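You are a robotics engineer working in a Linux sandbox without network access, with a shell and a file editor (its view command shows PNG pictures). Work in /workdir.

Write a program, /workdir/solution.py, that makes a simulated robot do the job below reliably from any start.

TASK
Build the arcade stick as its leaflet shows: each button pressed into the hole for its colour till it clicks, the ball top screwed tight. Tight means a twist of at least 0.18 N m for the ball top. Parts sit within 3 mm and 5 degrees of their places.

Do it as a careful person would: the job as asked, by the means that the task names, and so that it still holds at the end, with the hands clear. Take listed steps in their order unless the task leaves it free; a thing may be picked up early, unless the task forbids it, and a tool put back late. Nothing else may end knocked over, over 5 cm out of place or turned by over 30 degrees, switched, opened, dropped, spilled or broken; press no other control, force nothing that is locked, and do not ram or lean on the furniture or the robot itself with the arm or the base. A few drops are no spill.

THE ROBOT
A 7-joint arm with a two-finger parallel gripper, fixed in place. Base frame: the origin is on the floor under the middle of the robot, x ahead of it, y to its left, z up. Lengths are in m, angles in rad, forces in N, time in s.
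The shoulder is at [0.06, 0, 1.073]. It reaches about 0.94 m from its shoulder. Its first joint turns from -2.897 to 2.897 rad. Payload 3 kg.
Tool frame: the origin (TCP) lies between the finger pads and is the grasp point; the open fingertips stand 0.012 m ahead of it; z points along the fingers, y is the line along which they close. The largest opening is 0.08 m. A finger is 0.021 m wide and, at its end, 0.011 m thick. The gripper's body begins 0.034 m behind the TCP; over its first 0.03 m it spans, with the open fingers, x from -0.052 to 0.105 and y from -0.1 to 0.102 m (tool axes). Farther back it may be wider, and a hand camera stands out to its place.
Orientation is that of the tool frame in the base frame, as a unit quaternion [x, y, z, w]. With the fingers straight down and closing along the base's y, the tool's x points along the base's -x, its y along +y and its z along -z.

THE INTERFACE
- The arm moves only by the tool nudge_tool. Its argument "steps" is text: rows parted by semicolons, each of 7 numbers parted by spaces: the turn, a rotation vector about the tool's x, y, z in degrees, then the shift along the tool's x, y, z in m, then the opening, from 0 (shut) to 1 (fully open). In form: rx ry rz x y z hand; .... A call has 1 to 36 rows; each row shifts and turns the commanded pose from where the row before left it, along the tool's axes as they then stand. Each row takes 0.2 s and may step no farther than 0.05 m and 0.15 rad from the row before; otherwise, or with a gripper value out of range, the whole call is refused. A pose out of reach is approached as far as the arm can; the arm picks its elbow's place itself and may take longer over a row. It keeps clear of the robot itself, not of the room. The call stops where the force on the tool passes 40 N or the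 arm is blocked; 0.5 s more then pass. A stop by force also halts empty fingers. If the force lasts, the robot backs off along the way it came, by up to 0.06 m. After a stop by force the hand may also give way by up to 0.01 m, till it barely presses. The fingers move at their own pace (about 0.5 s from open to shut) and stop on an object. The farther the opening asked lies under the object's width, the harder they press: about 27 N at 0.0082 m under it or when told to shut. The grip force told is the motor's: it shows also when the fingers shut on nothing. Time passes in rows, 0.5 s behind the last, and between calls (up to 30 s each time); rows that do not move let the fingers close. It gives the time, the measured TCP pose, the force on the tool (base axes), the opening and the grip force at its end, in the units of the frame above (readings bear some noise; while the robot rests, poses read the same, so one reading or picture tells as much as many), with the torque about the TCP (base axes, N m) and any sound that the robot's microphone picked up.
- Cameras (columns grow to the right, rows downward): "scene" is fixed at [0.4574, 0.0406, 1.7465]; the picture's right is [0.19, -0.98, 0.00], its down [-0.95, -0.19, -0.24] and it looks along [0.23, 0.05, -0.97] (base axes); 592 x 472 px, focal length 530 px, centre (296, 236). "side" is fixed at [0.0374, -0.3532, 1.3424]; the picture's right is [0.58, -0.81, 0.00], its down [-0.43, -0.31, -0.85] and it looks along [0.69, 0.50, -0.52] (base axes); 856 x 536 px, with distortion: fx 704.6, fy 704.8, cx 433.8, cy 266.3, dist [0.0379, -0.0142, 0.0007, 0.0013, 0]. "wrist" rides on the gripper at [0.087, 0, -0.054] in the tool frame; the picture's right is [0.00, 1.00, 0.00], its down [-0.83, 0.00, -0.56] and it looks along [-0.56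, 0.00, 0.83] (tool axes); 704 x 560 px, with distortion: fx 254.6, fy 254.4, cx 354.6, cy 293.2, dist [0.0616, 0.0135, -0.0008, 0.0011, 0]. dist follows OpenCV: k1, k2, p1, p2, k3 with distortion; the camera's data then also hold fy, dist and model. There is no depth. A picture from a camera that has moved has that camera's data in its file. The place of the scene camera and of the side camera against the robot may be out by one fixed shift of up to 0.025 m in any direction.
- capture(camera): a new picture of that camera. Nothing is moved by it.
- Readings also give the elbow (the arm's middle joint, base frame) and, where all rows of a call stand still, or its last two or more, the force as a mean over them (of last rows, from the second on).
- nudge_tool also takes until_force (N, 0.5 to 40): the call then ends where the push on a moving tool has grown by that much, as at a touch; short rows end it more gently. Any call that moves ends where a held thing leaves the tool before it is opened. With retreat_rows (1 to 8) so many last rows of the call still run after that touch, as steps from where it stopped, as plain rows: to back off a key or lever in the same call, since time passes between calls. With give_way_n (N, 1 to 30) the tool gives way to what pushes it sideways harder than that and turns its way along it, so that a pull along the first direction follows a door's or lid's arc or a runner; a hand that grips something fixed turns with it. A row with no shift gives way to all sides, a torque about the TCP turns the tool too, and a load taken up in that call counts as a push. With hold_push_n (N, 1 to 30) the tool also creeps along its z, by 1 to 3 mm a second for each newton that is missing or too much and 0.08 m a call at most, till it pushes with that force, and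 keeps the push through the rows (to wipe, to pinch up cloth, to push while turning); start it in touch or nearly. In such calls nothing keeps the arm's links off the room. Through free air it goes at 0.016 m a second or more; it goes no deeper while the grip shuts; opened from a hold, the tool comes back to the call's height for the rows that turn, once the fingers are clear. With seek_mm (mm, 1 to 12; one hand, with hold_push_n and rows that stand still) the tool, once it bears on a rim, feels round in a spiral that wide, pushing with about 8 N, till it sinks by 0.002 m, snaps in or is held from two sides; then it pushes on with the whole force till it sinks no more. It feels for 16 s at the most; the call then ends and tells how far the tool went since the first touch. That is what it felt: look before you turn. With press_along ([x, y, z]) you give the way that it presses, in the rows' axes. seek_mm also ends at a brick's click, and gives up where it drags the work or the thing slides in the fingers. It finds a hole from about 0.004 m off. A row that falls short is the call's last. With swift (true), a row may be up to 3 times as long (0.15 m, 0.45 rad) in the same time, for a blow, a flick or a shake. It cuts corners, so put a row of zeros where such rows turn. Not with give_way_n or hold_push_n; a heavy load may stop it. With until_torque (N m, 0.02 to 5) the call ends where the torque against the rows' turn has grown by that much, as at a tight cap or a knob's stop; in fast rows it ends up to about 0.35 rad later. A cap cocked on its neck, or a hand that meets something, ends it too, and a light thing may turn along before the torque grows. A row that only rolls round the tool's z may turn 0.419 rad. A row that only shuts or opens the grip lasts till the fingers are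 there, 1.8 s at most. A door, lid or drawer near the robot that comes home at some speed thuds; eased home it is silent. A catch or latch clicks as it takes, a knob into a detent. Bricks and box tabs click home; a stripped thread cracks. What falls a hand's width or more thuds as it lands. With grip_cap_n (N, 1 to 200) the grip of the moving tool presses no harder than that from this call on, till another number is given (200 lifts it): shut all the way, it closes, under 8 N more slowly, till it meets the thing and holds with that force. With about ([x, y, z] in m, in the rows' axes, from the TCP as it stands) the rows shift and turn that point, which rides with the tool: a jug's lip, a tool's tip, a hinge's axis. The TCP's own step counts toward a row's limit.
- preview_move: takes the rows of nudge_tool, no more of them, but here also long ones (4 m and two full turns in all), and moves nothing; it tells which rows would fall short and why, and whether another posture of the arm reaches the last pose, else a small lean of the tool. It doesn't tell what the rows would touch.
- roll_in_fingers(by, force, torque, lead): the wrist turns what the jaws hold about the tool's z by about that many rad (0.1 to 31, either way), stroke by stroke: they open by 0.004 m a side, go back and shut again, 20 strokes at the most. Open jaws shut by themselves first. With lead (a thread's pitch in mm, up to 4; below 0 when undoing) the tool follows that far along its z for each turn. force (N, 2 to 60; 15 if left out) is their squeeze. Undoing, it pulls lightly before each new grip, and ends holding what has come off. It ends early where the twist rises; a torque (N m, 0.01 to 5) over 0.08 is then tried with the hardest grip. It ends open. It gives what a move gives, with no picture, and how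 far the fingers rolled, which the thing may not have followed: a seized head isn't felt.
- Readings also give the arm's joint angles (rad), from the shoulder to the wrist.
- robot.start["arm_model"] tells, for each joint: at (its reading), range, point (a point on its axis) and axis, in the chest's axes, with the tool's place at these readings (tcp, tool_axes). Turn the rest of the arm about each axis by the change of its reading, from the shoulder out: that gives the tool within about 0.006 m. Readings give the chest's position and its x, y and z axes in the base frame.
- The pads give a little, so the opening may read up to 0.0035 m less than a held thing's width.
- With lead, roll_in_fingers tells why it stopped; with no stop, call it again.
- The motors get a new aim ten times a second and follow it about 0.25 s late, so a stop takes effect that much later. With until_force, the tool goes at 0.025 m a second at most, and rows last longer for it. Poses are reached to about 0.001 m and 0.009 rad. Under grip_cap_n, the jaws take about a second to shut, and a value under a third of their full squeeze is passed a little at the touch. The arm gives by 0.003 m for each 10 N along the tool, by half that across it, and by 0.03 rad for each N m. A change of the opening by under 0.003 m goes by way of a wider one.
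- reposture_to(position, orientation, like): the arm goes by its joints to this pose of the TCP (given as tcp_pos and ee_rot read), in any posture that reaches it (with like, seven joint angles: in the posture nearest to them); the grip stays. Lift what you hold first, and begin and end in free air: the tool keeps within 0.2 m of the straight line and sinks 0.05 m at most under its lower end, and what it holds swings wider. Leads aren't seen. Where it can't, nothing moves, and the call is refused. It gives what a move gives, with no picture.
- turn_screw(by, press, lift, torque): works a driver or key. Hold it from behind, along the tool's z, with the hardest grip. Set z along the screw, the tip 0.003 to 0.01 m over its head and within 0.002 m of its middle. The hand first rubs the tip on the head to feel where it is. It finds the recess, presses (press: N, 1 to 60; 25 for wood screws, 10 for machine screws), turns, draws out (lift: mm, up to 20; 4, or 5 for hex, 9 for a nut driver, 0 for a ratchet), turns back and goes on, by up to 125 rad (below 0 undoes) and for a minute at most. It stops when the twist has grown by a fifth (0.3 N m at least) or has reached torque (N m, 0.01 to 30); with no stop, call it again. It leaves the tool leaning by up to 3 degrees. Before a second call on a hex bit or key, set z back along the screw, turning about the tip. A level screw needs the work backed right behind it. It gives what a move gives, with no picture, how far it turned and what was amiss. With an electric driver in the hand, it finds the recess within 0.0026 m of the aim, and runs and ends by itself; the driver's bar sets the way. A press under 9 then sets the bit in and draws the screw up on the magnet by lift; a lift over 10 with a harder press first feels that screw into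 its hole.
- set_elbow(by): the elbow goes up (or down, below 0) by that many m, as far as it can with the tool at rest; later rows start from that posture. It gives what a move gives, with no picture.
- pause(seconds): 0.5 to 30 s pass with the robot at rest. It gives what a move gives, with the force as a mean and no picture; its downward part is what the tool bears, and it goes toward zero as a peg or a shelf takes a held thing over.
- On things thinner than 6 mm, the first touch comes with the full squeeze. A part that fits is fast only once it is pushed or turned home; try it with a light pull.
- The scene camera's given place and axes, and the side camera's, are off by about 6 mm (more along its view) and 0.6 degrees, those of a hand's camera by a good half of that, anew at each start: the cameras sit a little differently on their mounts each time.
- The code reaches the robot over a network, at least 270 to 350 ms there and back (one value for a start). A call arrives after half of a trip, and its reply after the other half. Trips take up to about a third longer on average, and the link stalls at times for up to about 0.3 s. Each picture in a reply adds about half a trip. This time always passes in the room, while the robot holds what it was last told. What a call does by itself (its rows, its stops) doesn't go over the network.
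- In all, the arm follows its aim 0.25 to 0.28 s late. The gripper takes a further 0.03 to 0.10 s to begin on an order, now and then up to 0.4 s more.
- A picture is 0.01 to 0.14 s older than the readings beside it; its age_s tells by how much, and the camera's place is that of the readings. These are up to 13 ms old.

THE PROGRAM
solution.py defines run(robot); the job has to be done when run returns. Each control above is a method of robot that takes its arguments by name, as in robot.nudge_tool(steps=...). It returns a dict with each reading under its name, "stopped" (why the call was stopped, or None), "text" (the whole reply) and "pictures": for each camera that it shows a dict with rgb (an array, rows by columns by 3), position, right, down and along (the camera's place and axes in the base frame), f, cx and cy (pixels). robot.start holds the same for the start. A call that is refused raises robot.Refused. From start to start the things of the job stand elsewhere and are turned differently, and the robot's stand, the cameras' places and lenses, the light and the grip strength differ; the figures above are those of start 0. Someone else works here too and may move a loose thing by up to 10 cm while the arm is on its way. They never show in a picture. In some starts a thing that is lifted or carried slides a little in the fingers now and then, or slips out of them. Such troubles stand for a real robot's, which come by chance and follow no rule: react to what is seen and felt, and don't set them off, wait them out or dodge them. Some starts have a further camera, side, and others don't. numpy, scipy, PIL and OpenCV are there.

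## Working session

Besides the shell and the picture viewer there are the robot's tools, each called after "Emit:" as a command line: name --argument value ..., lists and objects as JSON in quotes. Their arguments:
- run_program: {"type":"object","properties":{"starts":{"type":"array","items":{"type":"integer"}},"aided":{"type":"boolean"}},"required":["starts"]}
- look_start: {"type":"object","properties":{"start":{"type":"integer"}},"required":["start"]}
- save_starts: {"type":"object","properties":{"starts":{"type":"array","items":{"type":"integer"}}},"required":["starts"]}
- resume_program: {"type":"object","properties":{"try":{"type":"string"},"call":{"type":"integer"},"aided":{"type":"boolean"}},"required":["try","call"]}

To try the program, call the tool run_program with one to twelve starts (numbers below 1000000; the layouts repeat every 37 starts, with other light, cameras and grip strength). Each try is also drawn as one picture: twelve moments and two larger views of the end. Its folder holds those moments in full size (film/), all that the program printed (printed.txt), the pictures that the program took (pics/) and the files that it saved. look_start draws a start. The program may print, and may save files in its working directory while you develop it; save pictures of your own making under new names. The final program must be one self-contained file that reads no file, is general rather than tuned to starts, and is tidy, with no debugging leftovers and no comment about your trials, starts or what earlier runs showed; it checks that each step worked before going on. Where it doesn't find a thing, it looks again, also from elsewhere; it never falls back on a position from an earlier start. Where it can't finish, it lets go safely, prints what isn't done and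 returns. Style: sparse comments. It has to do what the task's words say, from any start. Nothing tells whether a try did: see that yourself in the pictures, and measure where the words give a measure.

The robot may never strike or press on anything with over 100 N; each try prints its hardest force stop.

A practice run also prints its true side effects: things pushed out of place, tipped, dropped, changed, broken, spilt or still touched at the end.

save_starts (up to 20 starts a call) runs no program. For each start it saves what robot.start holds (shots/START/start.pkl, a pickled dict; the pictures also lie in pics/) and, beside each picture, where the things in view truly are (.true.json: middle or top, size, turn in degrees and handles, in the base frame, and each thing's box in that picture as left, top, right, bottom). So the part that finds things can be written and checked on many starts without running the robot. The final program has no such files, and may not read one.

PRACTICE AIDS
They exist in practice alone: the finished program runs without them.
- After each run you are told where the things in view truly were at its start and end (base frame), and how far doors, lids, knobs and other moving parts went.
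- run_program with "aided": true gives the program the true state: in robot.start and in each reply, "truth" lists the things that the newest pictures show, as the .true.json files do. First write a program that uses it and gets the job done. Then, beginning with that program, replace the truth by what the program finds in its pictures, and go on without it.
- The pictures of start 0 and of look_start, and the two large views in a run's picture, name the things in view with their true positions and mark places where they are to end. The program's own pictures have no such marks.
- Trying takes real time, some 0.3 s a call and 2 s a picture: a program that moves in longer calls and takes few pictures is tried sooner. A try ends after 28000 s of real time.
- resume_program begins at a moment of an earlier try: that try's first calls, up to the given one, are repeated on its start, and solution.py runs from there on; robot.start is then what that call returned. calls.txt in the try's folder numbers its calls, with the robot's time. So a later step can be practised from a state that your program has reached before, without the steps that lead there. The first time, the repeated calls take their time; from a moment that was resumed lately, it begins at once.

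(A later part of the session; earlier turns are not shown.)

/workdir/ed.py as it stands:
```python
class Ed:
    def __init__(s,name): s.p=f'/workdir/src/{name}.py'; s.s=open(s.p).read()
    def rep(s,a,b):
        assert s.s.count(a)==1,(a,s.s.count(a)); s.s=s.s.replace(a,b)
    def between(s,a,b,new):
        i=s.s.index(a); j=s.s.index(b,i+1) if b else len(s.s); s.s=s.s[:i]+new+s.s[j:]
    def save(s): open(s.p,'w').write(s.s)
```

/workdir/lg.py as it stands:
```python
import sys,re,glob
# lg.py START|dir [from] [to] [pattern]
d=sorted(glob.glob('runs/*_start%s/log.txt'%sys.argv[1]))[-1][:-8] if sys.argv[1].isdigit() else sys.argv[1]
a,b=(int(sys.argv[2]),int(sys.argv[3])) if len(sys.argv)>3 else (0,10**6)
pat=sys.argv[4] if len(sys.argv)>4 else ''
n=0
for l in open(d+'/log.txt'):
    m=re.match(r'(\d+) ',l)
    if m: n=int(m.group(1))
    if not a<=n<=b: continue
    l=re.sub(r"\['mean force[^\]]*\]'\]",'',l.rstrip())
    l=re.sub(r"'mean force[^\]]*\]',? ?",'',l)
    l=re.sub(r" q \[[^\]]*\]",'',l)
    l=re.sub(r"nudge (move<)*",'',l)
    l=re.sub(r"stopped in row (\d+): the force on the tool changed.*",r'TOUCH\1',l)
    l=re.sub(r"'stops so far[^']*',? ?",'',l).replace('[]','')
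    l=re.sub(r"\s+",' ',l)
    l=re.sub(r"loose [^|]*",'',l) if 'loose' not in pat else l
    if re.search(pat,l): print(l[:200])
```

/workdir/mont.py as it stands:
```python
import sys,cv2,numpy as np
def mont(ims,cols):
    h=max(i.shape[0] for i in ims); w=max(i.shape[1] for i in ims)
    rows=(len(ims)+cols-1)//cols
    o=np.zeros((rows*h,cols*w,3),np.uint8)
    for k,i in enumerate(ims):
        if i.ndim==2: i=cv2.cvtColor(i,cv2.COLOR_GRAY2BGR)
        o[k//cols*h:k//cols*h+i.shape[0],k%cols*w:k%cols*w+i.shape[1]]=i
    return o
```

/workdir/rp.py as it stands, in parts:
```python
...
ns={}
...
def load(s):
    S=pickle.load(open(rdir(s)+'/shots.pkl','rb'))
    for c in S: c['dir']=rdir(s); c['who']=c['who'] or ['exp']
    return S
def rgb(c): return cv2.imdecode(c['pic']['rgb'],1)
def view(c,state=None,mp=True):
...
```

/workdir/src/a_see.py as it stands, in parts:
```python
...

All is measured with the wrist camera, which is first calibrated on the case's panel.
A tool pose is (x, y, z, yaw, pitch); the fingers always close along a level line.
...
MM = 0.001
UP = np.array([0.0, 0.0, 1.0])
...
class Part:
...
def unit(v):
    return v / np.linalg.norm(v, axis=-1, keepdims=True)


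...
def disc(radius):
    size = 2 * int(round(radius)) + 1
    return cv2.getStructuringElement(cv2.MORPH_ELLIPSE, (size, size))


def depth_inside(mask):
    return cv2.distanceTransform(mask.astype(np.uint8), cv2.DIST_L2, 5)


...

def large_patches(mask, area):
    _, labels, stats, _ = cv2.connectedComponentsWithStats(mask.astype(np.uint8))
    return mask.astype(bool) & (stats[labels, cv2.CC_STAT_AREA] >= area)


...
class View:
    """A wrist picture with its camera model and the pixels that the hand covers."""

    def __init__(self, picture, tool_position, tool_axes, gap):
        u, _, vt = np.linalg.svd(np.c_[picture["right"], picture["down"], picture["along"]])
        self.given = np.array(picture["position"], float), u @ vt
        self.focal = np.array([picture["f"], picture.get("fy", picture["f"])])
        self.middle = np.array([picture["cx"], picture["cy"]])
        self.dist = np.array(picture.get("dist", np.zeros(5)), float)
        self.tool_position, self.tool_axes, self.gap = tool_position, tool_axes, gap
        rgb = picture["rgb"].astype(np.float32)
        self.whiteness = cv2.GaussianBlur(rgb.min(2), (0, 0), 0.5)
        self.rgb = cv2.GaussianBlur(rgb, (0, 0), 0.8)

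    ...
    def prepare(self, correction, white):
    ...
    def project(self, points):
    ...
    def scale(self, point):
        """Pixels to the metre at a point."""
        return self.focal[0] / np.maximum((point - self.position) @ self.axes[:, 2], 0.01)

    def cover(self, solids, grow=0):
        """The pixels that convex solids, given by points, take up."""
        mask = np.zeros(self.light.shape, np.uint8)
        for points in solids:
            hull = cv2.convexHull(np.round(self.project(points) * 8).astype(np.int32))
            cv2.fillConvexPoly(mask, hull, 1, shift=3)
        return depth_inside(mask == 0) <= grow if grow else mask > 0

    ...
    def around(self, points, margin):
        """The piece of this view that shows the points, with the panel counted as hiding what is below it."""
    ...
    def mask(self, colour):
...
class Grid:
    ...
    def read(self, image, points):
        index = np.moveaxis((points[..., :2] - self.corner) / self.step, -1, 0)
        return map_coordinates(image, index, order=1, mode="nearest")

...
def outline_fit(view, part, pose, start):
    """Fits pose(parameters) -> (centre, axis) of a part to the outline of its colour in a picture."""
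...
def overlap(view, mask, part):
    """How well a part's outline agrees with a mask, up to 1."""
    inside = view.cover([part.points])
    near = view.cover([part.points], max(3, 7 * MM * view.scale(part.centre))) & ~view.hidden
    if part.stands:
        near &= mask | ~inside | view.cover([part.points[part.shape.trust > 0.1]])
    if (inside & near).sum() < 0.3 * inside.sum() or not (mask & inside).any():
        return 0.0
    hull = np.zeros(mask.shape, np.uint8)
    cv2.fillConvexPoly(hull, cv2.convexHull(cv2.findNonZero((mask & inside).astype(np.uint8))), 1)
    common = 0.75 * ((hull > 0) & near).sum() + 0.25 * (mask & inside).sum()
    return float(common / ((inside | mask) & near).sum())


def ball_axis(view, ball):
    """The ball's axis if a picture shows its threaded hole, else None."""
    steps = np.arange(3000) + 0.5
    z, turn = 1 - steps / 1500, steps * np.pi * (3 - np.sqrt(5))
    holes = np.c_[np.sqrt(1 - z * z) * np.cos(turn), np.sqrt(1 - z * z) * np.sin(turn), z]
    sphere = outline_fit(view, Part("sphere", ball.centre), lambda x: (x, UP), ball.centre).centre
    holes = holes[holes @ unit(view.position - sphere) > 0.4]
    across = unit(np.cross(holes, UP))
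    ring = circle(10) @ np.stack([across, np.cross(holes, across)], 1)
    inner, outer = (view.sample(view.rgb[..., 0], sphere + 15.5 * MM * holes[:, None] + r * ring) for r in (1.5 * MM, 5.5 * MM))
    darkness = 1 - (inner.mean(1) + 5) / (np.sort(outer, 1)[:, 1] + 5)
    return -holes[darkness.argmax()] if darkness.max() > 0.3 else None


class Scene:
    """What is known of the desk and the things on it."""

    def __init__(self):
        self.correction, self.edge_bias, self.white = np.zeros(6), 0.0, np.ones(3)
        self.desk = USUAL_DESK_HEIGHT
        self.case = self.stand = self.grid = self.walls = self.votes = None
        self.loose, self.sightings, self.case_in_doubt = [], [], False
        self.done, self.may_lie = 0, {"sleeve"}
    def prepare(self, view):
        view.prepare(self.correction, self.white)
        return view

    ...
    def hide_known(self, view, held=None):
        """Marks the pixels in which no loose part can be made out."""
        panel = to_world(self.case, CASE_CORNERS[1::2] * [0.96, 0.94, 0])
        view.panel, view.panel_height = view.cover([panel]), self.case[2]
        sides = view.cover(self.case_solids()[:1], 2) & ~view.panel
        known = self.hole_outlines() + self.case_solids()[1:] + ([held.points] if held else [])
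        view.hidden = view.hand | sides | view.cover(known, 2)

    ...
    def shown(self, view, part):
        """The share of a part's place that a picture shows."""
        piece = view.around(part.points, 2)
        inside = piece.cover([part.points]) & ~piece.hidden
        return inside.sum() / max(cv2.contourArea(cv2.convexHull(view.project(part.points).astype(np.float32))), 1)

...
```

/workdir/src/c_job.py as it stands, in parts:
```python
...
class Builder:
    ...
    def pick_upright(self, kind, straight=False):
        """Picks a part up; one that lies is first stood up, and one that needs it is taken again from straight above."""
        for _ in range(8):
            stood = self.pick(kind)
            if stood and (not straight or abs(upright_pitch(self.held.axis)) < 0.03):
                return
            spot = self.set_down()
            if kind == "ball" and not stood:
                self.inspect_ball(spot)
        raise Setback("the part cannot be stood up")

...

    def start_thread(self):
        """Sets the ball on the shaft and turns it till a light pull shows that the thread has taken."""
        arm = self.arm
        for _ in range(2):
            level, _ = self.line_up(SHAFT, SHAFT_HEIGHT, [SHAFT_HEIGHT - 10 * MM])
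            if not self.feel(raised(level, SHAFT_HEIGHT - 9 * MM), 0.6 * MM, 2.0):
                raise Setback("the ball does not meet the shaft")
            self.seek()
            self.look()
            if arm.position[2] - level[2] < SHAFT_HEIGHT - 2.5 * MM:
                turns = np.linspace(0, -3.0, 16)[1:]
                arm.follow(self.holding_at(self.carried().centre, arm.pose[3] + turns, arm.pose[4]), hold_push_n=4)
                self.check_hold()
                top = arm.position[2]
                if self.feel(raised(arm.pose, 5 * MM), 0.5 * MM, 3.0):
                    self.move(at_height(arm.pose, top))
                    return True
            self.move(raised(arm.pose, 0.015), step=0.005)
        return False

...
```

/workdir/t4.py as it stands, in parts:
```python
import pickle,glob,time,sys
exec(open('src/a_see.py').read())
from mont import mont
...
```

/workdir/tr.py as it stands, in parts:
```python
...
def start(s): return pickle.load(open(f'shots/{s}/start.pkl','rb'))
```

View /workdir/v/a.png

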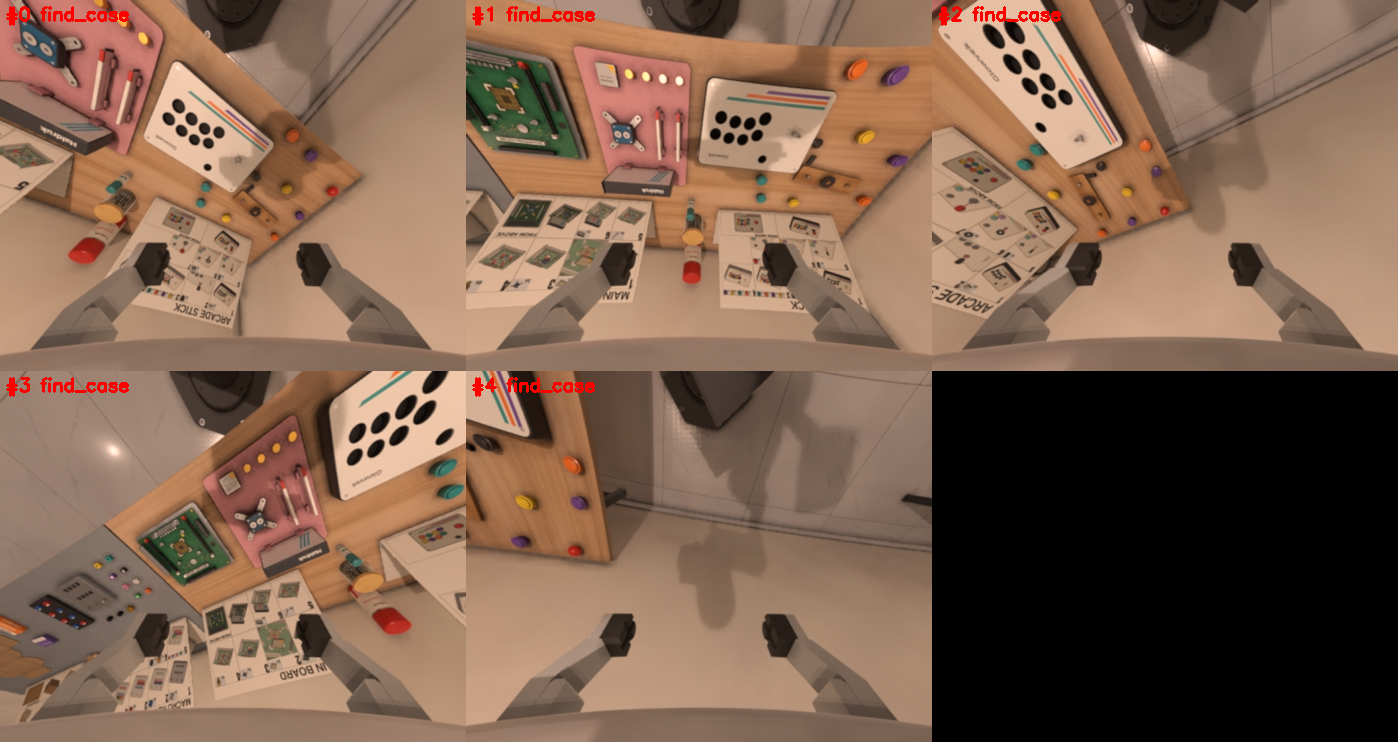

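```bash
cd /workdir; cat > q.py <<'E'
from rp import *
def ch(c): return np.log(c[[0,2]]/c[1])*100
for d in sorted(glob.glob('runs/0[12]*/shots.pkl')):
    try: S=load(os.path.dirname(d)); w=S[-1]['state']['white']
    except Exception: continue
    if S[0]['who'][0]!='find_case': continue
    sc,v=view(S[0]); px=v.rgb[v.hand&(depth_inside(v.hand)>6)]; px=px[px.min(1)>np.median(px.min(1))]
    allp=v.rgb[v.light>60]
    print(d[5:-10].ljust(14),'panel',ch(w),'hand-',ch(np.median(px/px.mean(1,keepdims=True),0))-ch(w),'all-',ch(np.median(allp/allp.mean(1,keepdims=True),0))-ch(w))
E
python q.py
```

```text
013_start41    panel [ 4.5 -8.3] hand- [ 3.5 -3.9] all- [ 3.8 -4. ]
015_start46    panel [-6.1  1.6] hand- [-0.7  2.6] all- [ 2.2 -1.9]
015_start51    panel [-0.4 -4.1] hand- [ 3.5 -3.5] all- [ 3.6 -3.4]
018_start46    panel [-6.   1.7] hand- [-0.8  2.6] all- [ 2.1 -1.9]
018_start51    panel [-0.3 -4.1] hand- [ 3.4 -3.6] all- [ 3.5 -3.5]
018_start54    panel [ 4.1 -5.4] hand- [ 2.9 -2.3] all- [ 3.7 -3.4]
019_start101   panel [ 0.2 -1.1] hand- [ 1.9 -0. ] all- [ 3.6 -3.3]
019_start104   panel [-3.2  4.4] hand- [ 3.  -3.1] all- [ 3.1 -3. ]
019_start109   panel [ 1.5 -3.9] hand- [ 2.1 -0.2] all- [ 3.9 -3.6]
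019_start76    panel [-0.3 -2.5] hand- [ 2.2 -0.5] all- [ 3.4 -2.9]
019_start80    panel [ 2.7 -3.9] hand- [ 2.9 -1.3] all- [ 3.4 -3.1]
019_start86    panel [ 2.2 -5.7] hand- [2.  0.1] all- [ 3.8 -3.2]
019_start91    panel [-3.1 -3.5] hand- [ 1.7 -0.1] all- [ 3.2 -3.3]
019_start93    panel [ 1.7 -2.8] hand- [ 3.4 -3.5] all- [ 3.4 -3.2]
019_start94    panel [-0.3  0.5] hand- [ 3.1 -2.6] all- [ 3.8 -3.5]
019_start95    panel [ 7.1 -6.3] hand- [ 2.8 -2.2] all- [ 4.1 -3.6]
021_start10    panel [ 1.  -4.4] hand- [ 1.7 -0.8] all- [ 3.4 -3.2]
021_start28    panel [ 0.  -0.5] hand- [ 3.1 -2.7] all- [ 3.3 -3. ]
021_start91    panel [-3.1 -3.5] hand- [ 1.7 -0.1] all- [ 3.1 -3.3]
022_start10    panel [ 1.  -4.4] hand- [ 1.7 -0.7] all- [ 3.4 -3.2]
022_start15    panel [ 0.9 -7. ] hand- [ 3.3 -3.5] all- [ 3.6 -4. ]
022_start35    panel [0. 0.] hand- [ 21.7 -17.4] all- [ 22.9 -20. ]
022_start36    panel [ 1.5 -0.7] hand- [ 2.6 -2. ] all- [ 3.4 -3.2]
```

```bash
cd /workdir; ls shots | tr '\n' ' '; cat > st.py <<'E'
"""st.py [min start]: camera statistics of saved starts"""
from rp import *
def ch(c): return np.log(c[[0,2]]/c[1])*100
rows=[]
for d in glob.glob('shots/*/start.pkl'):
    n=int(d.split('/')[1])
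    if len(sys.argv)>1 and n<int(sys.argv[1]): continue
    s=pickle.load(open(d,'rb')); p=s['pictures']['wrist']; v=View(p,np.array(s['tcp_pos']),Rotation.from_quat(s['ee_rot']).as_matrix(),.08); v.prepare(np.zeros(6),np.ones(3))
    px=v.rgb[v.hand&(depth_inside(v.hand)>6)]; px=px[px.min(1)>np.median(px.min(1))]
    g=p['rgb'].astype(np.float32).mean(2); noise=np.median(np.abs(cv2.Laplacian(g[535:,200:500],-1)))/3
    r=g[360:440,190:260]; sharp=np.percentile(np.hypot(cv2.Sobel(r,-1,1,0),cv2.Sobel(r,-1,0,1)),99.5)/8/np.ptp(np.percentile(r,[3,97]))
    rows.append((n,*ch(np.median(px/px.mean(1,keepdims=True),0)),np.median(px),np.percentile(g,90),(p['rgb'].max(2)>250).mean()*100,noise*10,sharp*100))
R=np.array(sorted(rows))
for k,name in enumerate('a b hand p90 clipped noise sharp'.split(),1):
    o=R[np.argsort(R[:,k])]; print(name.ljust(8),' '.join('%d:%.0f'%(r[0],r[k]) for r in o[:4]),' | med %.0f | '%np.median(R[:,k]),' '.join('%d:%.0f'%(r[0],r[k]) for r in o[-4:]))
E
python st.py
```

```text
0 1 10 11 12 13 14 15 16 17 18 19 2 20 21 22 23 24 25 26 27 28 29 3 30 31 32 33 34 35 36 37 38 39 4 5 6 7 8 9 a        0:-6 4:-3 11:-2 18:-2  | med 2 |  32:9 23:10 12:10 35:22
b        35:-18 32:-14 23:-13 15:-12  | med -5 |  14:0 18:1 39:2 0:4
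hand     6:98 20:98 10:104 17:106  | med 130 |  31:164 11:166 38:167 33:187
p90      20:134 37:135 6:136 30:136  | med 166 |  31:192 16:193 29:196 15:201
clipped  3:0 4:0 6:0 9:0  | med 0 |  31:1 16:1 35:2 29:3
noise    13:7 27:7 6:7 3:7  | med 7 |  9:12 4:12 33:16 11:19
sharp    37:26 26:27 35:28 29:29  | med 36 |  28:48 9:48 11:49 23:58
```

Emit:
save_starts --starts '[200,201,202,203,204,205,206,207,208,209,210,211,212,213,214,215,216,217,218,219]'

```text
shots/200: start.pkl, pics/000_scene.true.json, pics/000_wrist.true.json, pics/000_side.true.json
shots/201: start.pkl, pics/000_scene.true.json, pics/000_wrist.true.json, pics/000_side.true.json
shots/202: start.pkl, pics/000_scene.true.json, pics/000_wrist.true.json, pics/000_side.true.json
shots/203: start.pkl, pics/000_scene.true.json, pics/000_wrist.true.json, pics/000_side.true.json
shots/204: start.pkl, pics/000_scene.true.json, pics/000_wrist.true.json, pics/000_side.true.json
shots/205: start.pkl, pics/000_scene.true.json, pics/000_wrist.true.json, pics/000_side.true.json
shots/206: start.pkl, pics/000_scene.true.json, pics/000_wrist.true.json, pics/000_side.true.json
shots/207: start.pkl, pics/000_scene.true.json, pics/000_wrist.true.json, pics/000_side.true.json
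shots/208: start.pkl, pics/000_scene.true.json, pics/000_wrist.true.json, pics/000_side.true.json
shots/209: start.pkl, pics/000_scene.true.json, pics/000_wrist.true.json, pics/000_side.true.json
shots/210: start.pkl, pics/000_scene.true.json, pics/000_wrist.true.json, pics/000_side.true.json
shots/211: start.pkl, pics/000_scene.true.json, pics/000_wrist.true.json, pics/000_side.true.json
shots/212: start.pkl, pics/000_scene.true.json, pics/000_wrist.true.json, pics/000_side.true.json
shots/213: start.pkl, pics/000_scene.true.json, pics/000_wrist.true.json, pics/000_side.true.json
shots/214: start.pkl, pics/000_scene.true.json, pics/000_wrist.true.json, pics/000_side.true.json
shots/215: start.pkl, pics/000_scene.true.json, pics/000_wrist.true.json, pics/000_side.true.json
shots/216: start.pkl, pics/000_scene.true.json, pics/000_wrist.true.json, pics/000_side.true.json
shots/217: start.pkl, pics/000_scene.true.json, pics/000_wrist.true.json, pics/000_side.true.json
shots/218: start.pkl, pics/000_scene.true.json, pics/000_wrist.true.json, pics/000_side.true.json
shots/219: start.pkl, pics/000_scene.true.json, pics/000_wrist.true.json, pics/000_side.true.json
```

Emit:
save_starts --starts '[220,221,222,223,224,225,226,227,228,229,230,231,232,233,234,235,236,237,238,239]'

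```text
shots/220: start.pkl, pics/000_scene.true.json, pics/000_wrist.true.json, pics/000_side.true.json
shots/221: start.pkl, pics/000_scene.true.json, pics/000_wrist.true.json, pics/000_side.true.json
shots/222: start.pkl, pics/000_scene.true.json, pics/000_wrist.true.json, pics/000_side.true.json
shots/223: start.pkl, pics/000_scene.true.json, pics/000_wrist.true.json, pics/000_side.true.json
shots/224: start.pkl, pics/000_scene.true.json, pics/000_wrist.true.json, pics/000_side.true.json
shots/225: start.pkl, pics/000_scene.true.json, pics/000_wrist.true.json, pics/000_side.true.json
shots/226: start.pkl, pics/000_scene.true.json, pics/000_wrist.true.json, pics/000_side.true.json
shots/227: start.pkl, pics/000_scene.true.json, pics/000_wrist.true.json, pics/000_side.true.json
shots/228: start.pkl, pics/000_scene.true.json, pics/000_wrist.true.json, pics/000_side.true.json
shots/229: start.pkl, pics/000_scene.true.json, pics/000_wrist.true.json, pics/000_side.true.json
shots/230: start.pkl, pics/000_scene.true.json, pics/000_wrist.true.json, pics/000_side.true.json
shots/231: start.pkl, pics/000_scene.true.json, pics/000_wrist.true.json, pics/000_side.true.json
shots/232: start.pkl, pics/000_scene.true.json, pics/000_wrist.true.json, pics/000_side.true.json
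shots/233: start.pkl, pics/000_scene.true.json, pics/000_wrist.true.json, pics/000_side.true.json
shots/234: start.pkl, pics/000_scene.true.json, pics/000_wrist.true.json, pics/000_side.true.json
shots/235: start.pkl, pics/000_scene.true.json, pics/000_wrist.true.json, pics/000_side.true.json
shots/236: start.pkl, pics/000_scene.true.json, pics/000_wrist.true.json, pics/000_side.true.json
shots/237: start.pkl, pics/000_scene.true.json, pics/000_wrist.true.json, pics/000_side.true.json
shots/238: start.pkl, pics/000_scene.true.json, pics/000_wrist.true.json, pics/000_side.true.json
shots/239: start.pkl, pics/000_scene.true.json, pics/000_wrist.true.json, pics/000_side.true.json
```

```bash
cd /workdir; python lg.py 36 28 60 | cut -c1-170
```

```text
28 travel t75 rows 10 [780.8 -59.4 958.4] F [-0.3, 0.2, -0.6] Mz 0.03 w80.0 
29 LOOK #13 ['view_from_above', 'tour'] cpu22
 case False [ 471.3 -122.5 793.5] [0.3 0.5] 
 plan [455. 25. 959.9] spin -0 pitch 0 legs 4 gaps [99 99 99 99 99 99 99 99 99 99]
30 travel t83 rows 15 [455. 26.3 957.8] F [0.9, 0.3, 0.4] Mz 0.0 w80.0 
31 LOOK #14 ['view_from_above', 'tour'] cpu25
 case True [ 471.3 -122.4 793.5] [0.3 0.6] 
 plan [ 643.3 -174.1 959.9] spin 0 pitch 0 legs 4 gaps [99 99 99 99 99 99 99 99 99 99]
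32 travel t89 rows 13 [ 644.2 -173.2 959. ] F [-0.4, 0.0, 0.2] Mz -0.02 w80.0 
33 LOOK #15 ['view_from_above', 'tour'] cpu28
 case True [ 471.8 -122.2 793.5] [0.8 0.8] | near ball [ 646.2 -172. 756.4] err[ 0.2 -0. 0.4] tilt147
 plan [855.6 0.2 959.9] spin 60 pitch 0 legs 4 gaps [23 99 99 99 99 99 99 99 99 99]
34 travel t97 rows 16 [855.1 0.2 959.6] F [-0.1, -0.6, -0.4] Mz -0.01 w80.0 
35 LOOK #16 ['view_from_above', 'tour'] cpu32
 case False [ 471.8 -122.2 793.5] [0.8 0.8] 
 plan [663. 101.3 939.9] spin -0 pitch 0 legs 4 gaps [60 99 99 99 99 99 99 99 99 99]
36 travel t104 rows 11 [664.2 101.8 939.9] F [0.2, 1.2, 0.1] Mz 0.0 w80.0 
37 LOOK #17 ['view_from_above', 'tour'] cpu35
 case False [ 471.8 -122.2 793.5] [0.8 0.8] 
 plan [516.9 -93.5 939.9] spin -0 pitch 0 legs 4 gaps [99 99 99 99 99 99 99 99 95 99]
38 travel t112 rows 12 [515.7 -94.7 939.6] F [0.0, 0.0, -0.4] Mz -0.03 w80.0 
39 LOOK #18 ['view_from_above', 'tour'] cpu39
 case True [ 471.6 -122.3 793.5] [0.6 0.7] 
 plan [804.5 -39.7 939.9] spin -0 pitch 0 legs 4 gaps [48 99 99 99 99 99 99 99 99 99]
40 travel t119 rows 13 [802.2 -40.6 943.6] F [0.2, -0.1, 0.5] Mz -0.01 w80.0 
41 LOOK #19 ['view_from_above', 'tour'] cpu42
 case False [ 471.6 -122.3 793.5] [0.6 0.7] 
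 plan [ 632.3 -229.8 939.9] spin 0 pitch 0 legs 4 gaps [99 99 99 99 99 99 99 99 99 99]
42 travel t125 rows 12 [ 631.5 -231.1 939.1] F [0.4, 0.5, 0.6] Mz -0.03 w80.0 
43 LOOK #20 ['view_from_above', 'tour'] cpu45
 case True [ 472.1 -122.3 793.5] [1.1 0.7] 
 plan [ 371. -139.8 939.9] spin 0 pitch 0 legs 4 gaps [99 99 99 99 99 99 99 99 99 99]
44 travel t133 rows 13 [ 372.1 -139.3 941.2] F [-0.1, 0.3, 0.5] Mz 0.0 w80.0 
45 LOOK #21 ['view_from_above', 'tour'] cpu49
 case True [ 471.5 -123. 793.5] [0.5 0. ] 
 plan [481.5 67. 939.9] spin -0 pitch 0 legs 4 gaps [99 99 99 99 99 99 99 99 99 99]
46 travel t139 rows 11 [481.9 69.6 940.4] F [-0.9, 0.1, -0.7] Mz 0.03 w80.0 
47 LOOK #22 ['view_from_above', 'tour'] cpu52
 case True [ 471.2 -122.3 793.5] [0.2 0.7] 
 plan [663. 117.3 929.9] spin 180 pitch 30 legs 4 gaps [70 99 99 99 99 99 99 99 99 99]
48 travel t151 rows 33 [665.3 116.2 930.6] F [-0.1, -0.6, -0.2] Mz 0.01 w80.0 
49 LOOK #23 ['view_from_above', 'tour'] cpu56
 case False [ 471.2 -122.3 793.5] [0.2 0.7] | near purple [679.8 141.9 752.9] err[ 0.8 0.9 -0.1] tilt0
 plan [712.1 -95.7 929.9] spin 180 pitch 30 legs 4 gaps [99 99 99 99 99 99 99 99 99 99]
50 travel t158 rows 11 [712.3 -98.2 932.9] F [-0.3, -0.6, -0.2] Mz -0.04 w80.0 
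51 LOOK #24 ['view_from_above', 'tour'] cpu59
 case True [ 472.3 -121.1 793.5] [1.3 1.9] 
 plan [487.1 -43.8 929.9] spin 180 pitch 30 legs 4 gaps [99 99 99 99 99 99 99 99 94 99]
52 travel t165 rows 11 [485.1 -39.4 924.8] F [0.9, 0.0, -0.2] Mz 0.0 w80.0 
53 LOOK #25 ['view_from_above', 'tour'] cpu63
 case True [ 471.6 -122.1 793.5] [0.6 0.9] 
 plan [ 587.3 -262.8 939.9] spin 0 pitch 0 legs 6 gaps [99 99 89 99 99 99 99 99 99 99]
54 travel t178 rows 36 [ 498.8 -160. 940.6] F [0.6, 0.5, 0.5] Mz -0.01 w80.0 
55 travel t180 rows 8 [ 589. -263.4 943.5] F [-0.3, 0.2, 0.3] Mz -0.01 w80.0 
56 LOOK #26 ['view_from_above', 'find'] cpu67
 case True [ 472.4 -122.5 793.5] [1.4 0.5] | near sleeve [ 587.3 -262.8 753.9] err[ 0.3 0.2 -0.1] tilt0
 plan [ 587.3 -262.8 939.9] spin 60 pitch 30 legs 4 gaps [99 99 99 85 99 99 99 99 99 99]
57 travel t186 rows 14 [ 586.6 -263.3 937.8] F [0.0, -0.6, 0.1] Mz 0.02 w80.0 
58 LOOK #27 ['view_from_above', 'find'] cpu68
 case True [ 471.8 -121.9 793.5] [0.8 1.1] | near sleeve [ 587.3 -262.8 753.9] err[ 0.3 0.2 -0.1] tilt0
 plan [ 587.3 -262.8 939.9] spin 180 pitch 30 legs 4 gaps [99 99 93 99 99 99 99 99 99 99]
59 travel t193 rows 23 [ 586. -263.4 939.1] F [0.7, 0.3, -0.5] Mz 0.01 w80.0 
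60 LOOK #28 ['view_from_above', 'find'] cpu70
 case True [ 472.5 -122. 793.5] [1.5 1. ] | near sleeve [ 587.3 -262.8 753.9] err[ 0.3 0.2 -0.1] tilt0
 plan [ 475.6 -510.4 939.9] spin -5 pitch 0 legs 4 gaps [99 99 15 23 99 99 99 99 99 99]
```

```bash
cd /workdir; python st.py 200; cat > q.py <<'E'
from rp import *
ims=[]
for s,idx in (('36',range(29,48)),('10',range(16,34)),('15',range(16,40))):
    S=load(s); n=0
    for i in idx:
        c=S[i]; T=[a for a in c['truth'] if a['name'].startswith('ball')]
        if not T or c['who'][0] in ('view_from_above','line_up','set_down','start_thread','recover') and c['held']: continue
        if c['who'][0]=='view_from_above': continue
        sc,v=view(c); ce=np.array(T[0]['centre']); u=v.project(ce); r=int(v.scale(ce)*.03)
        if n==0: print(T[0])
        n+=1
        if n>8: break
        im=cv2.getRectSubPix(rgb(c)[...,::-1].copy(),(2*r,2*r),tuple(map(float,u))); im=cv2.resize(im,(174,174),interpolation=cv2.INTER_CUBIC)
        ax=ball_axis(v,Part('ball',ce))
        cv2.putText(im,'%s#%d t%d %s'%(s,i,T[0]['tilt'],c['who'][0][:4]),(2,12),0,.45,(255,255,255),1)
        if ax is not None: cv2.putText(im,'t%d az%d'%(np.degrees(np.arccos(ax[2])),np.degrees(np.arctan2(ax[1],ax[0]))),(2,168),0,.45,(0,255,255),1)
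        ims.append(im)
cv2.imwrite('v/a.png',mont(ims,8))
E
python q.py
```

```text
a        200:-3 234:-2 232:-1 208:0  | med 3 |  216:7 235:8 238:8 225:9
b        225:-15 206:-12 213:-12 216:-9  | med -5 |  224:-1 231:-0 207:1 210:1
hand     227:92 208:99 219:100 201:103  | med 128 |  200:159 222:161 205:167 228:176
p90      208:129 224:130 227:131 204:138  | med 165 |  236:196 218:197 230:197 228:202
clipped  200:0 201:0 202:0 204:0  | med 0 |  225:0 210:0 221:0 230:1
noise    223:7 236:7 204:7 203:7  | med 7 |  234:12 226:12 224:16 205:19
sharp    230:22 202:22 236:27 232:29  | med 37 |  237:47 226:48 224:50 227:51
{'name': 'ball top', 'centre': [0.646, -0.172, 0.756], 'size': [0.035, 0.035, 0.033], 'yaw': 165.0, 'tilt': 147, 'foot_top_z': [0.731, 0.781]}
{'name': 'ball top', 'centre': [0.56, 0.584, 0.757], 'size': [0.035, 0.035, 0.033], 'yaw': -119.0, 'tilt': 58, 'foot_top_z': [0.729, 0.785]}
{'name': 'ball top', 'centre': [0.479, 0.489, 0.756], 'size': [0.035, 0.035, 0.033], 'yaw': -10.0, 'tilt': 147, 'foot_top_z': [0.731, 0.781]}
```

View /workdir/v/a.png

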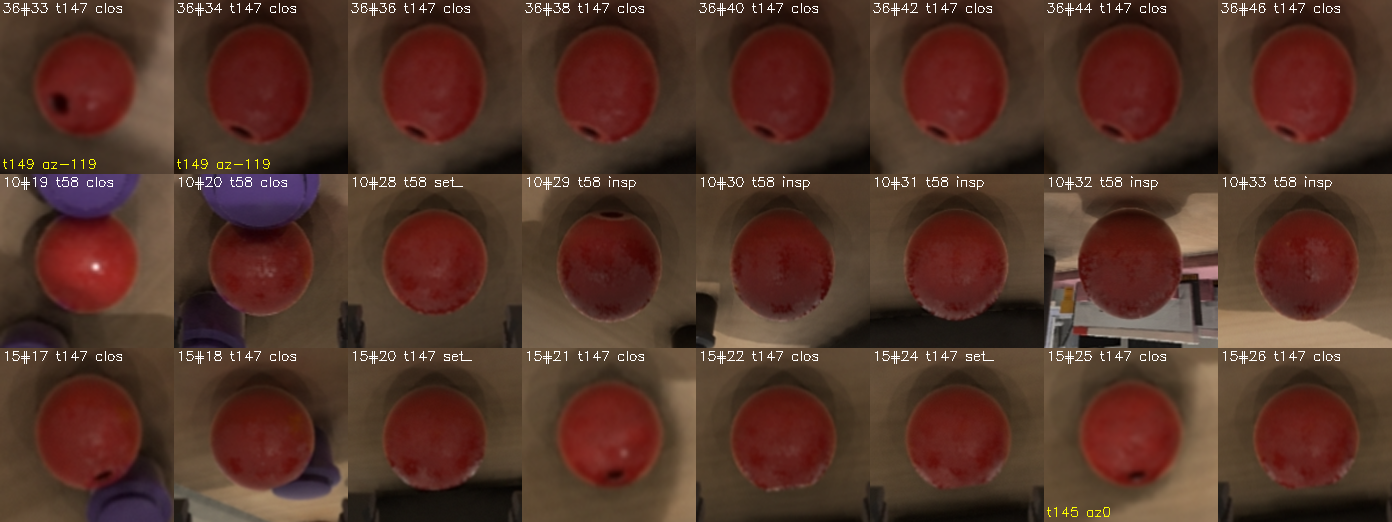

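```bash
cd /workdir; python lg.py 36 68 90 'plan|close_in |near' | cut -c1-170; echo; python lg.py 15 34 90 'plan|SETB|near|let_go' | cut -c1-170 | sed 's/case .*| //' | head -50; echo; python lg.py 10 70 93 'plan' | cut -c1-150
```

```text
 plan [ 566.8 -237.5 929.9] spin 180 pitch 30 legs 4 gaps [99 99 99 99 99 99 99 99 99 99]
 case True [ 472.1 -121.8 793.5] [1.1 1.2] | near sleeve [ 587.8 -262.7 753.9] err[ 0.8 0.3 -0.1] tilt0
 plan [ 646.9 -171.5 758.4] spin 171 pitch 0 legs 4 gaps [99 99 99 44 5 23 99 6 99 11]
71 close_in t243 rows 7 [ 649.7 -171.8 879.6] F [-0.1, -0.1, 0.4] Mz 0.01 w46.0 
 case True [ 471.6 -121.6 793.5] [0.6 1.4] | near ball [ 646. -171.4 756.4] err[0. 0.6 0.4] tilt147
 plan [ 646. -171.4 758. ] spin 121 pitch -30 legs 4 gaps [99 99 99 20 1 18 99 7 99 12]
73 close_in t249 rows 12 [ 646. -170.9 880. ] F [0.8, -0.5, -0.2] Mz 0.0 w46.0 
 case False [ 471.6 -121.6 793.5] [0.6 1.4] | near ball [ 646.3 -170.9 756.4] err[0.3 1.1 0.4] tilt147
 plan [ 646.3 -170.9 939.9] spin 0 pitch 0 legs 4 gaps [99 99 99 99 99 99 99 99 99 99]
 case True [ 471.9 -122.4 793.5] [0.9 0.6] | near ball [ 646.3 -170.9 756.4] err[0.3 1.1 0.4] tilt147
 plan [ 646.3 -170.9 758. ] spin 121 pitch -30 legs 4 gaps [99 99 99 20 1 18 99 7 99 15]
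77 close_in t265 rows 22 [ 646.9 -171.6 881.3] F [-0.7, -0.3, 0.2] Mz -0.02 w46.0 
 case False [ 471.9 -122.4 793.5] [0.9 0.6] | near ball [ 646.1 -171. 756.4] err[0.1 1. 0.4] tilt147
 plan [ 646.1 -171. 939.9] spin -0 pitch 0 legs 4 gaps [99 99 99 99 99 99 99 99 99 99]
 case True [ 472. -122.4 793.5] [1. 0.6] | near ball [ 646.1 -171. 756.4] err[0.1 1. 0.4] tilt147
 plan [ 646.1 -171. 758. ] spin 121 pitch -30 legs 4 gaps [99 99 99 20 1 18 99 6 99 15]
81 close_in t280 rows 22 [ 647.5 -171.2 878.5] F [0.6, 0.3, 0.1] Mz 0.01 w46.0 
 case False [ 472. -122.4 793.5] [1. 0.6] | near ball [ 646.2 -170.7 756.4] err[0.2 1.3 0.4] tilt147
 plan [ 646.2 -170.7 939.9] spin 0 pitch 0 legs 4 gaps [99 99 99 99 99 99 99 99 99 99]
 case True [ 471.8 -122.2 793.5] [0.8 0.8] | near ball [ 646.2 -170.7 756.4] err[0.2 1.3 0.4] tilt147
 plan [ 646.2 -170.7 758. ] spin 121 pitch -30 legs 4 gaps [99 99 99 20 1 18 99 7 99 15]
85 close_in t296 rows 22 [ 647.4 -171.8 880.9] F [-0.3, 0.5, 0.6] Mz 0.01 w46.0 
 case False [ 471.8 -122.2 793.5] [0.8 0.8] | near ball [ 646.1 -170.9 756.4] err[0.1 1.1 0.4] tilt147
 plan [ 646.1 -170.9 939.9] spin -0 pitch 0 legs 4 gaps [99 99 99 99 99 99 99 99 99 99]
 case True [ 472.1 -122. 793.5] [1.1 1. ] | near ball [ 646.1 -170.9 756.4] err[0.1 1.1 0.4] tilt147
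 plan [ 646.1 -170.9 758. ] spin 121 pitch -30 legs 4 gaps [99 99 99 20 1 18 99 7 99 16]
89 close_in t312 rows 22 [ 644.7 -171.6 880. ] F [-0.3, 0.1, -0.4] Mz -0.01 w46.0 
 case False [ 472.1 -122. 793.5] [1.1 1. ] | near ball [ 646.3 -171.2 756.4] err[0.3 0.8 0.4] tilt147
 plan [ 646.3 -171.2 939.9] spin 0 pitch 0 legs 4 gaps [99 99 99 99 99 99 99 99 99 99]

 plan [478.3 488.2 759.1] spin 101 pitch -20 legs 4 gaps [ 0 99 99 82 2 0 99 99 99 5]
 near ball [478.5 488.5 757.1] err[-0.5 -0.5 1.1] tilt147
 plan [478.5 488.5 759.1] spin 100 pitch -20 legs 4 gaps [ 0 99 99 82 2 0 99 99 99 5]
 near ball [478.5 488.5 757.1] err[-0.5 -0.5 1.1] tilt147
 plan [478.5 488.5 759.1] spin 100 pitch -20 legs 4 gaps [ 0 99 99 82 2 0 99 99 99 5]
 plan [617.6 41.1 759.5] spin 161 pitch -15 legs 4 gaps [99 5 8 8 3 99 99 38 99 99]
 plan [617.6 41.1 759.5] spin 161 pitch -15 legs 4 gaps [99 5 7 8 3 99 99 38 99 99]
49 let_go<set_down<pick_upright t167 rows 2 [617.2 40.6 759.1] F [-0.1, -0.2, 0.7] Mz 0.02 w40.5 
 near ball [617.8 44.6 757.1] err[-2.2 0.6 1.1] tilt147
 plan [617.8 44.6 759.1] spin 161 pitch 0 legs 4 gaps [99 11 32 6 5 99 99 22 99 99]
 near ball [619.6 43.9 757.1] err[-0.4 -0.1 1.1] tilt147
 plan [619.6 43.9 759.1] spin 161 pitch 0 legs 4 gaps [99 10 30 7 5 99 99 24 99 99]
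 near ball [619.6 43.9 757.1] err[-0.4 -0.1 1.1] tilt147
 plan [619.6 43.9 759.1] spin 161 pitch 0 legs 4 gaps [99 10 30 7 5 99 99 24 99 99]
 plan [617.7 41.1 759.9] spin 161 pitch -5 legs 4 gaps [99 9 23 7 5 99 99 29 99 99]
 plan [617.7 41.1 759.9] spin 161 pitch -5 legs 4 gaps [99 9 23 7 5 99 99 28 99 99]
65 let_go<set_down<pick_upright t235 rows 2 [617.9 42.2 760. ] F [0.6, -0.3, 0.3] Mz -0.02 w40.9 
 near ball [616.4 40.9 757.1] err[-0.6 -0.1 1.1] tilt147
 plan [616.4 40.9 759.1] spin 161 pitch -5 legs 4 gaps [99 8 24 7 4 99 99 30 99 99]
 near ball [616.8 41.1 757.1] err[-0.2 0.1 1.1] tilt147
 plan [616.8 41.1 757.1] spin 161 pitch -5 legs 4 gaps [99 6 24 6 2 99 99 27 99 99]
 near ball [616.8 41.1 757.1] err[-0.2 0.1 1.1] tilt147
 plan [616.8 41.1 757.1] spin 161 pitch -5 legs 4 gaps [99 6 24 6 2 99 99 27 99 99]
 plan [617.9 41. 756.8] spin 161 pitch 20 legs 4 gaps [99 7 28 31 0 99 99 8 99 99]
 plan [617.9 41. 756.8] spin 161 pitch 20 legs 4 gaps [99 8 28 31 0 99 99 8 99 99]
81 let_go<set_down<pick_upright t303 rows 2 [618.5 40.9 756.8] F [-0.5, -0.1, 0.5] Mz -0.04 w40.8 
 near ball [617. 39. 757.1] err[-1. -0. 1.1] tilt118
 plan [617. 39. 940.6] spin -0 pitch 0 legs 4 gaps [99 99 54 99 99 99 99 99 99 99]
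 near ball [617. 39. 757.1] err[-1. -0. 1.1] tilt118
 plan [617. 39. 765.1] spin -9 pitch 0 legs 4 gaps [99 16 23 40 11 99 99 17 99 99]
 plan [617. 39. 757.1] spin -9 pitch 0 legs 4 gaps [99 8 23 37 3 99 99 9 99 99]

 plan [657.2 135.4 765.4] spin 35 pitch 0 legs 4 gaps [99 18 21 75 11 46 99 1 99 99]
 plan [657.2 135.4 765.4] spin 95 pitch -10 legs 4 gaps [99 9 30 54 9 46 99 2 99 99]
 plan [657.2 135.4 765.4] spin 155 pitch -10 legs 4 gaps [99 6 18 50 9 12 99 44 99 99]
 plan [657.2 135.4 765.4] spin 215 pitch -30 legs 4 gaps [99 38 21 46 7 10 99 11 99 99]
 plan [657.2 135.4 765.4] spin -25 pitch 0 legs 6 gaps [99 12 42 99 11 12 99 17 99 99]
```

```bash
cd /workdir; python - <<'E'
from ed import *
e=Ed('a_see')
e.between('def ball_axis','class Scene','''def ball_axis(view, ball):
    """The ball's axis if a picture shows its threaded hole, else None."""
    sphere = outline_fit(view, Part("sphere", ball.centre), lambda x: (x, UP), ball.centre)
    if sphere.match < 0.75:
        return None
    pixels = view.scale(sphere.centre)
    piece = view.around(sphere.points, 10 * MM * pixels)
    inside = convex_hull(piece.mask("red") & piece.cover([sphere.points], 1))
    red = piece.rgb[..., 0] * inside
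    darkness = 1 - (red + 5) / (cv2.morphologyEx(red, cv2.MORPH_CLOSE, disc(4.5 * MM * pixels)) + 5)
    darkness = cv2.GaussianBlur(darkness * (depth_inside(inside & ~piece.hidden) > 1), (0, 0), 0.5 * MM * pixels)
    _, deepest, _, pixel = cv2.minMaxLoc(darkness)
    if deepest < 0.25:
        return None
    _, labels = cv2.connectedComponents((darkness > 0.6 * deepest).astype(np.uint8))
    ray = piece.ray(np.argwhere(labels == labels[pixel[::-1]]).mean(0)[::-1])
    aside = np.cross(ray, np.cross(view.position - sphere.centre, ray))
    ball_axis.deepest = deepest
    return unit(ray * np.sqrt(max((15.5 * MM) ** 2 - aside @ aside, (3 * MM) ** 2)) - aside)


''')
e.rep('''    hull = np.zeros(mask.shape, np.uint8)
    cv2.fillConvexPoly(hull, cv2.convexHull(cv2.findNonZero((mask & inside).astype(np.uint8))), 1)
    common = 0.75 * ((hull > 0) & near).sum()''','''    common = 0.75 * (convex_hull(mask & inside) & near).sum()''')
e.rep('''def large_patches(mask''','''def convex_hull(mask):
    hull = cv2.convexHull(cv2.findNonZero(mask.astype(np.uint8)))
    return cv2.fillConvexPoly(np.zeros(mask.shape, np.uint8), hull, 1) > 0


def large_patches(mask''')
e.save()
E
cat > bt.py <<'E'
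from rp import *
src=open('src/a_see.py').read(); f=src[src.index('def ball_axis'):src.index('class Scene')].replace('deepest < 0.25','deepest < 0.0'); exec(f,ns); ba=ns['ball_axis']
rows=[]
for d in sys.argv[1:]:
    S=load(d)
    for i,c in enumerate(S[:130]):
        T=[a for a in c['truth'] or [] if a['name'].startswith('ball')]
        if not T or c['held'] or c['who'][0] in ('find_case','calibrate'): continue
        ce=np.array(T[0]['centre'])
        if np.linalg.norm(ce-c['pic']['position'])>.3 or ce[2]>.77: continue
        sc,v=view(c); sc.hide_known(v); p=Part('ball',ce)
        if sc.shown(v,p)<.9: continue
        ax=ba(v,p)
        if ax is None: continue
        rows.append((d,i,T[0]['tilt'],np.degrees(np.arccos(ax[2])),np.degrees(np.arctan2(ax[1],ax[0])),ba.deepest,v.scale(ce)/1000,-ax@unit(v.position-ce),T[0]['yaw'],ce[0]))
pickle.dump(rows,open('/tmp/bt.pkl','wb'))
good=lambda r: abs(r[2]-r[3])<15 and r[2]>10
print('n',len(rows)); print('false',[(r[0],r[1],r[2],round(r[3]),round(r[5],2),round(r[6],1),round(r[7],2)) for r in sorted((r for r in rows if not good(r)),key=lambda r:-r[5])[:12]])
seen=set()
for r in rows:
    k=(r[0],r[2],round(r[6],1),round(r[7],1))
    if good(r) and r[5]>.12 and k not in seen: seen.add(k); print(r[0],r[1],'tilt',r[2],'est %.0f az %.0f deep %.2f px %.1f cos %.2f'%r[3:8],r[8],end=' | ')
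E
python bt.py 10 15 36 91 46 51 54 28 86 80 95 2>&1 | fold -w 4000
```

```text
n 329
false [('10', 20, 58, 99, 0.36, np.float64(2.1), np.float64(0.8)), ('91', 99, 1, 33, 0.33, np.float64(2.6), np.float64(0.41)), ('91', 103, 0, 122, 0.24, np.float64(2.2), np.float64(0.47)), ('54', 62, 0, 29, 0.23, np.float64(2.4), np.float64(0.29)), ('91', 53, 0, 68, 0.23, np.float64(1.7), np.float64(0.29)), ('10', 87, 58, 168, 0.2, np.float64(2.5), np.float64(0.41)), ('91', 73, 0, 89, 0.2, np.float64(1.1), np.float64(0.56)), ('91', 42, 0, 55, 0.2, np.float64(2.2), np.float64(0.29)), ('91', 98, 0, 57, 0.2, np.float64(2.2), np.float64(0.45)), ('10', 30, 58, 123, 0.19, np.float64(2.5), np.float64(0.32)), ('91', 41, 0, 64, 0.19, np.float64(1.9), np.float64(0.29)), ('15', 120, 118, 153, 0.18, np.float64(1.4), np.float64(0.82))]
10 29 tilt 58 est 55 az 44 deep 0.23 px 2.5 cos 0.32 -97.0 | 15 13 tilt 147 est 151 az 13 deep 0.60 px 1.1 cos 0.76 -10.0 | 15 17 tilt 147 est 152 az 11 deep 0.38 px 1.6 cos 0.53 -10.0 | 15 20 tilt 147 est 148 az -135 deep 0.13 px 2.4 cos 0.65 16.0 | 15 21 tilt 147 est 151 az 1 deep 0.38 px 1.4 cos 0.59 16.0 | 15 25 tilt 147 est 150 az 0 deep 0.36 px 1.4 cos 0.53 16.0 | 15 28 tilt 118 est 133 az 70 deep 0.17 px 2.2 cos 0.54 26.0 | 15 29 tilt 118 est 122 az -0 deep 0.42 px 1.1 cos 0.78 26.0 | 15 30 tilt 118 est 121 az -4 deep 0.59 px 2.7 cos 1.00 26.0 | 15 31 tilt 118 est 117 az -3 deep 0.59 px 1.4 cos 0.80 26.0 | 15 32 tilt 118 est 123 az -4 deep 0.60 px 2.3 cos 0.99 26.0 | 15 35 tilt 118 est 123 az 98 deep 0.14 px 2.3 cos 0.60 26.0 | 15 38 tilt 118 est 129 az 93 deep 0.14 px 2.4 cos 0.58 26.0 | 36 13 tilt 147 est 150 az -115 deep 0.75 px 1.3 cos 1.00 165.0 | 36 15 tilt 147 est 150 az -115 deep 0.48 px 1.0 cos 0.79 165.0 | 36 20 tilt 147 est 147 az -115 deep 0.52 px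 1.0 cos 0.63 165.0 | 36 24 tilt 147 est 148 az -117 deep 0.57 px 0.9 cos 0.96 165.0 | 36 26 tilt 147 est 146 az -119 deep 0.40 px 1.0 cos 0.49 165.0 | 36 28 tilt 147 est 148 az -118 deep 0.44 px 0.9 cos 0.59 165.0 | 36 33 tilt 147 est 147 az -120 deep 0.63 px 1.3 cos 0.77 165.0 | 36 34 tilt 147 est 145 az -117 deep 0.45 px 1.7 cos 0.36 165.0 | 36 36 tilt 147 est 144 az -115 deep 0.44 px 1.7 cos 0.34 165.0 | 36 59 tilt 147 est 149 az -117 deep 0.57 px 1.0 cos 0.88 165.0 | 36 88 tilt 147 est 150 az -117 deep 0.38 px 1.6 cos 0.50 165.0 | 36 116 tilt 147 est 151 az -118 deep 0.42 px 1.4 cos 0.57 165.0 | 
```

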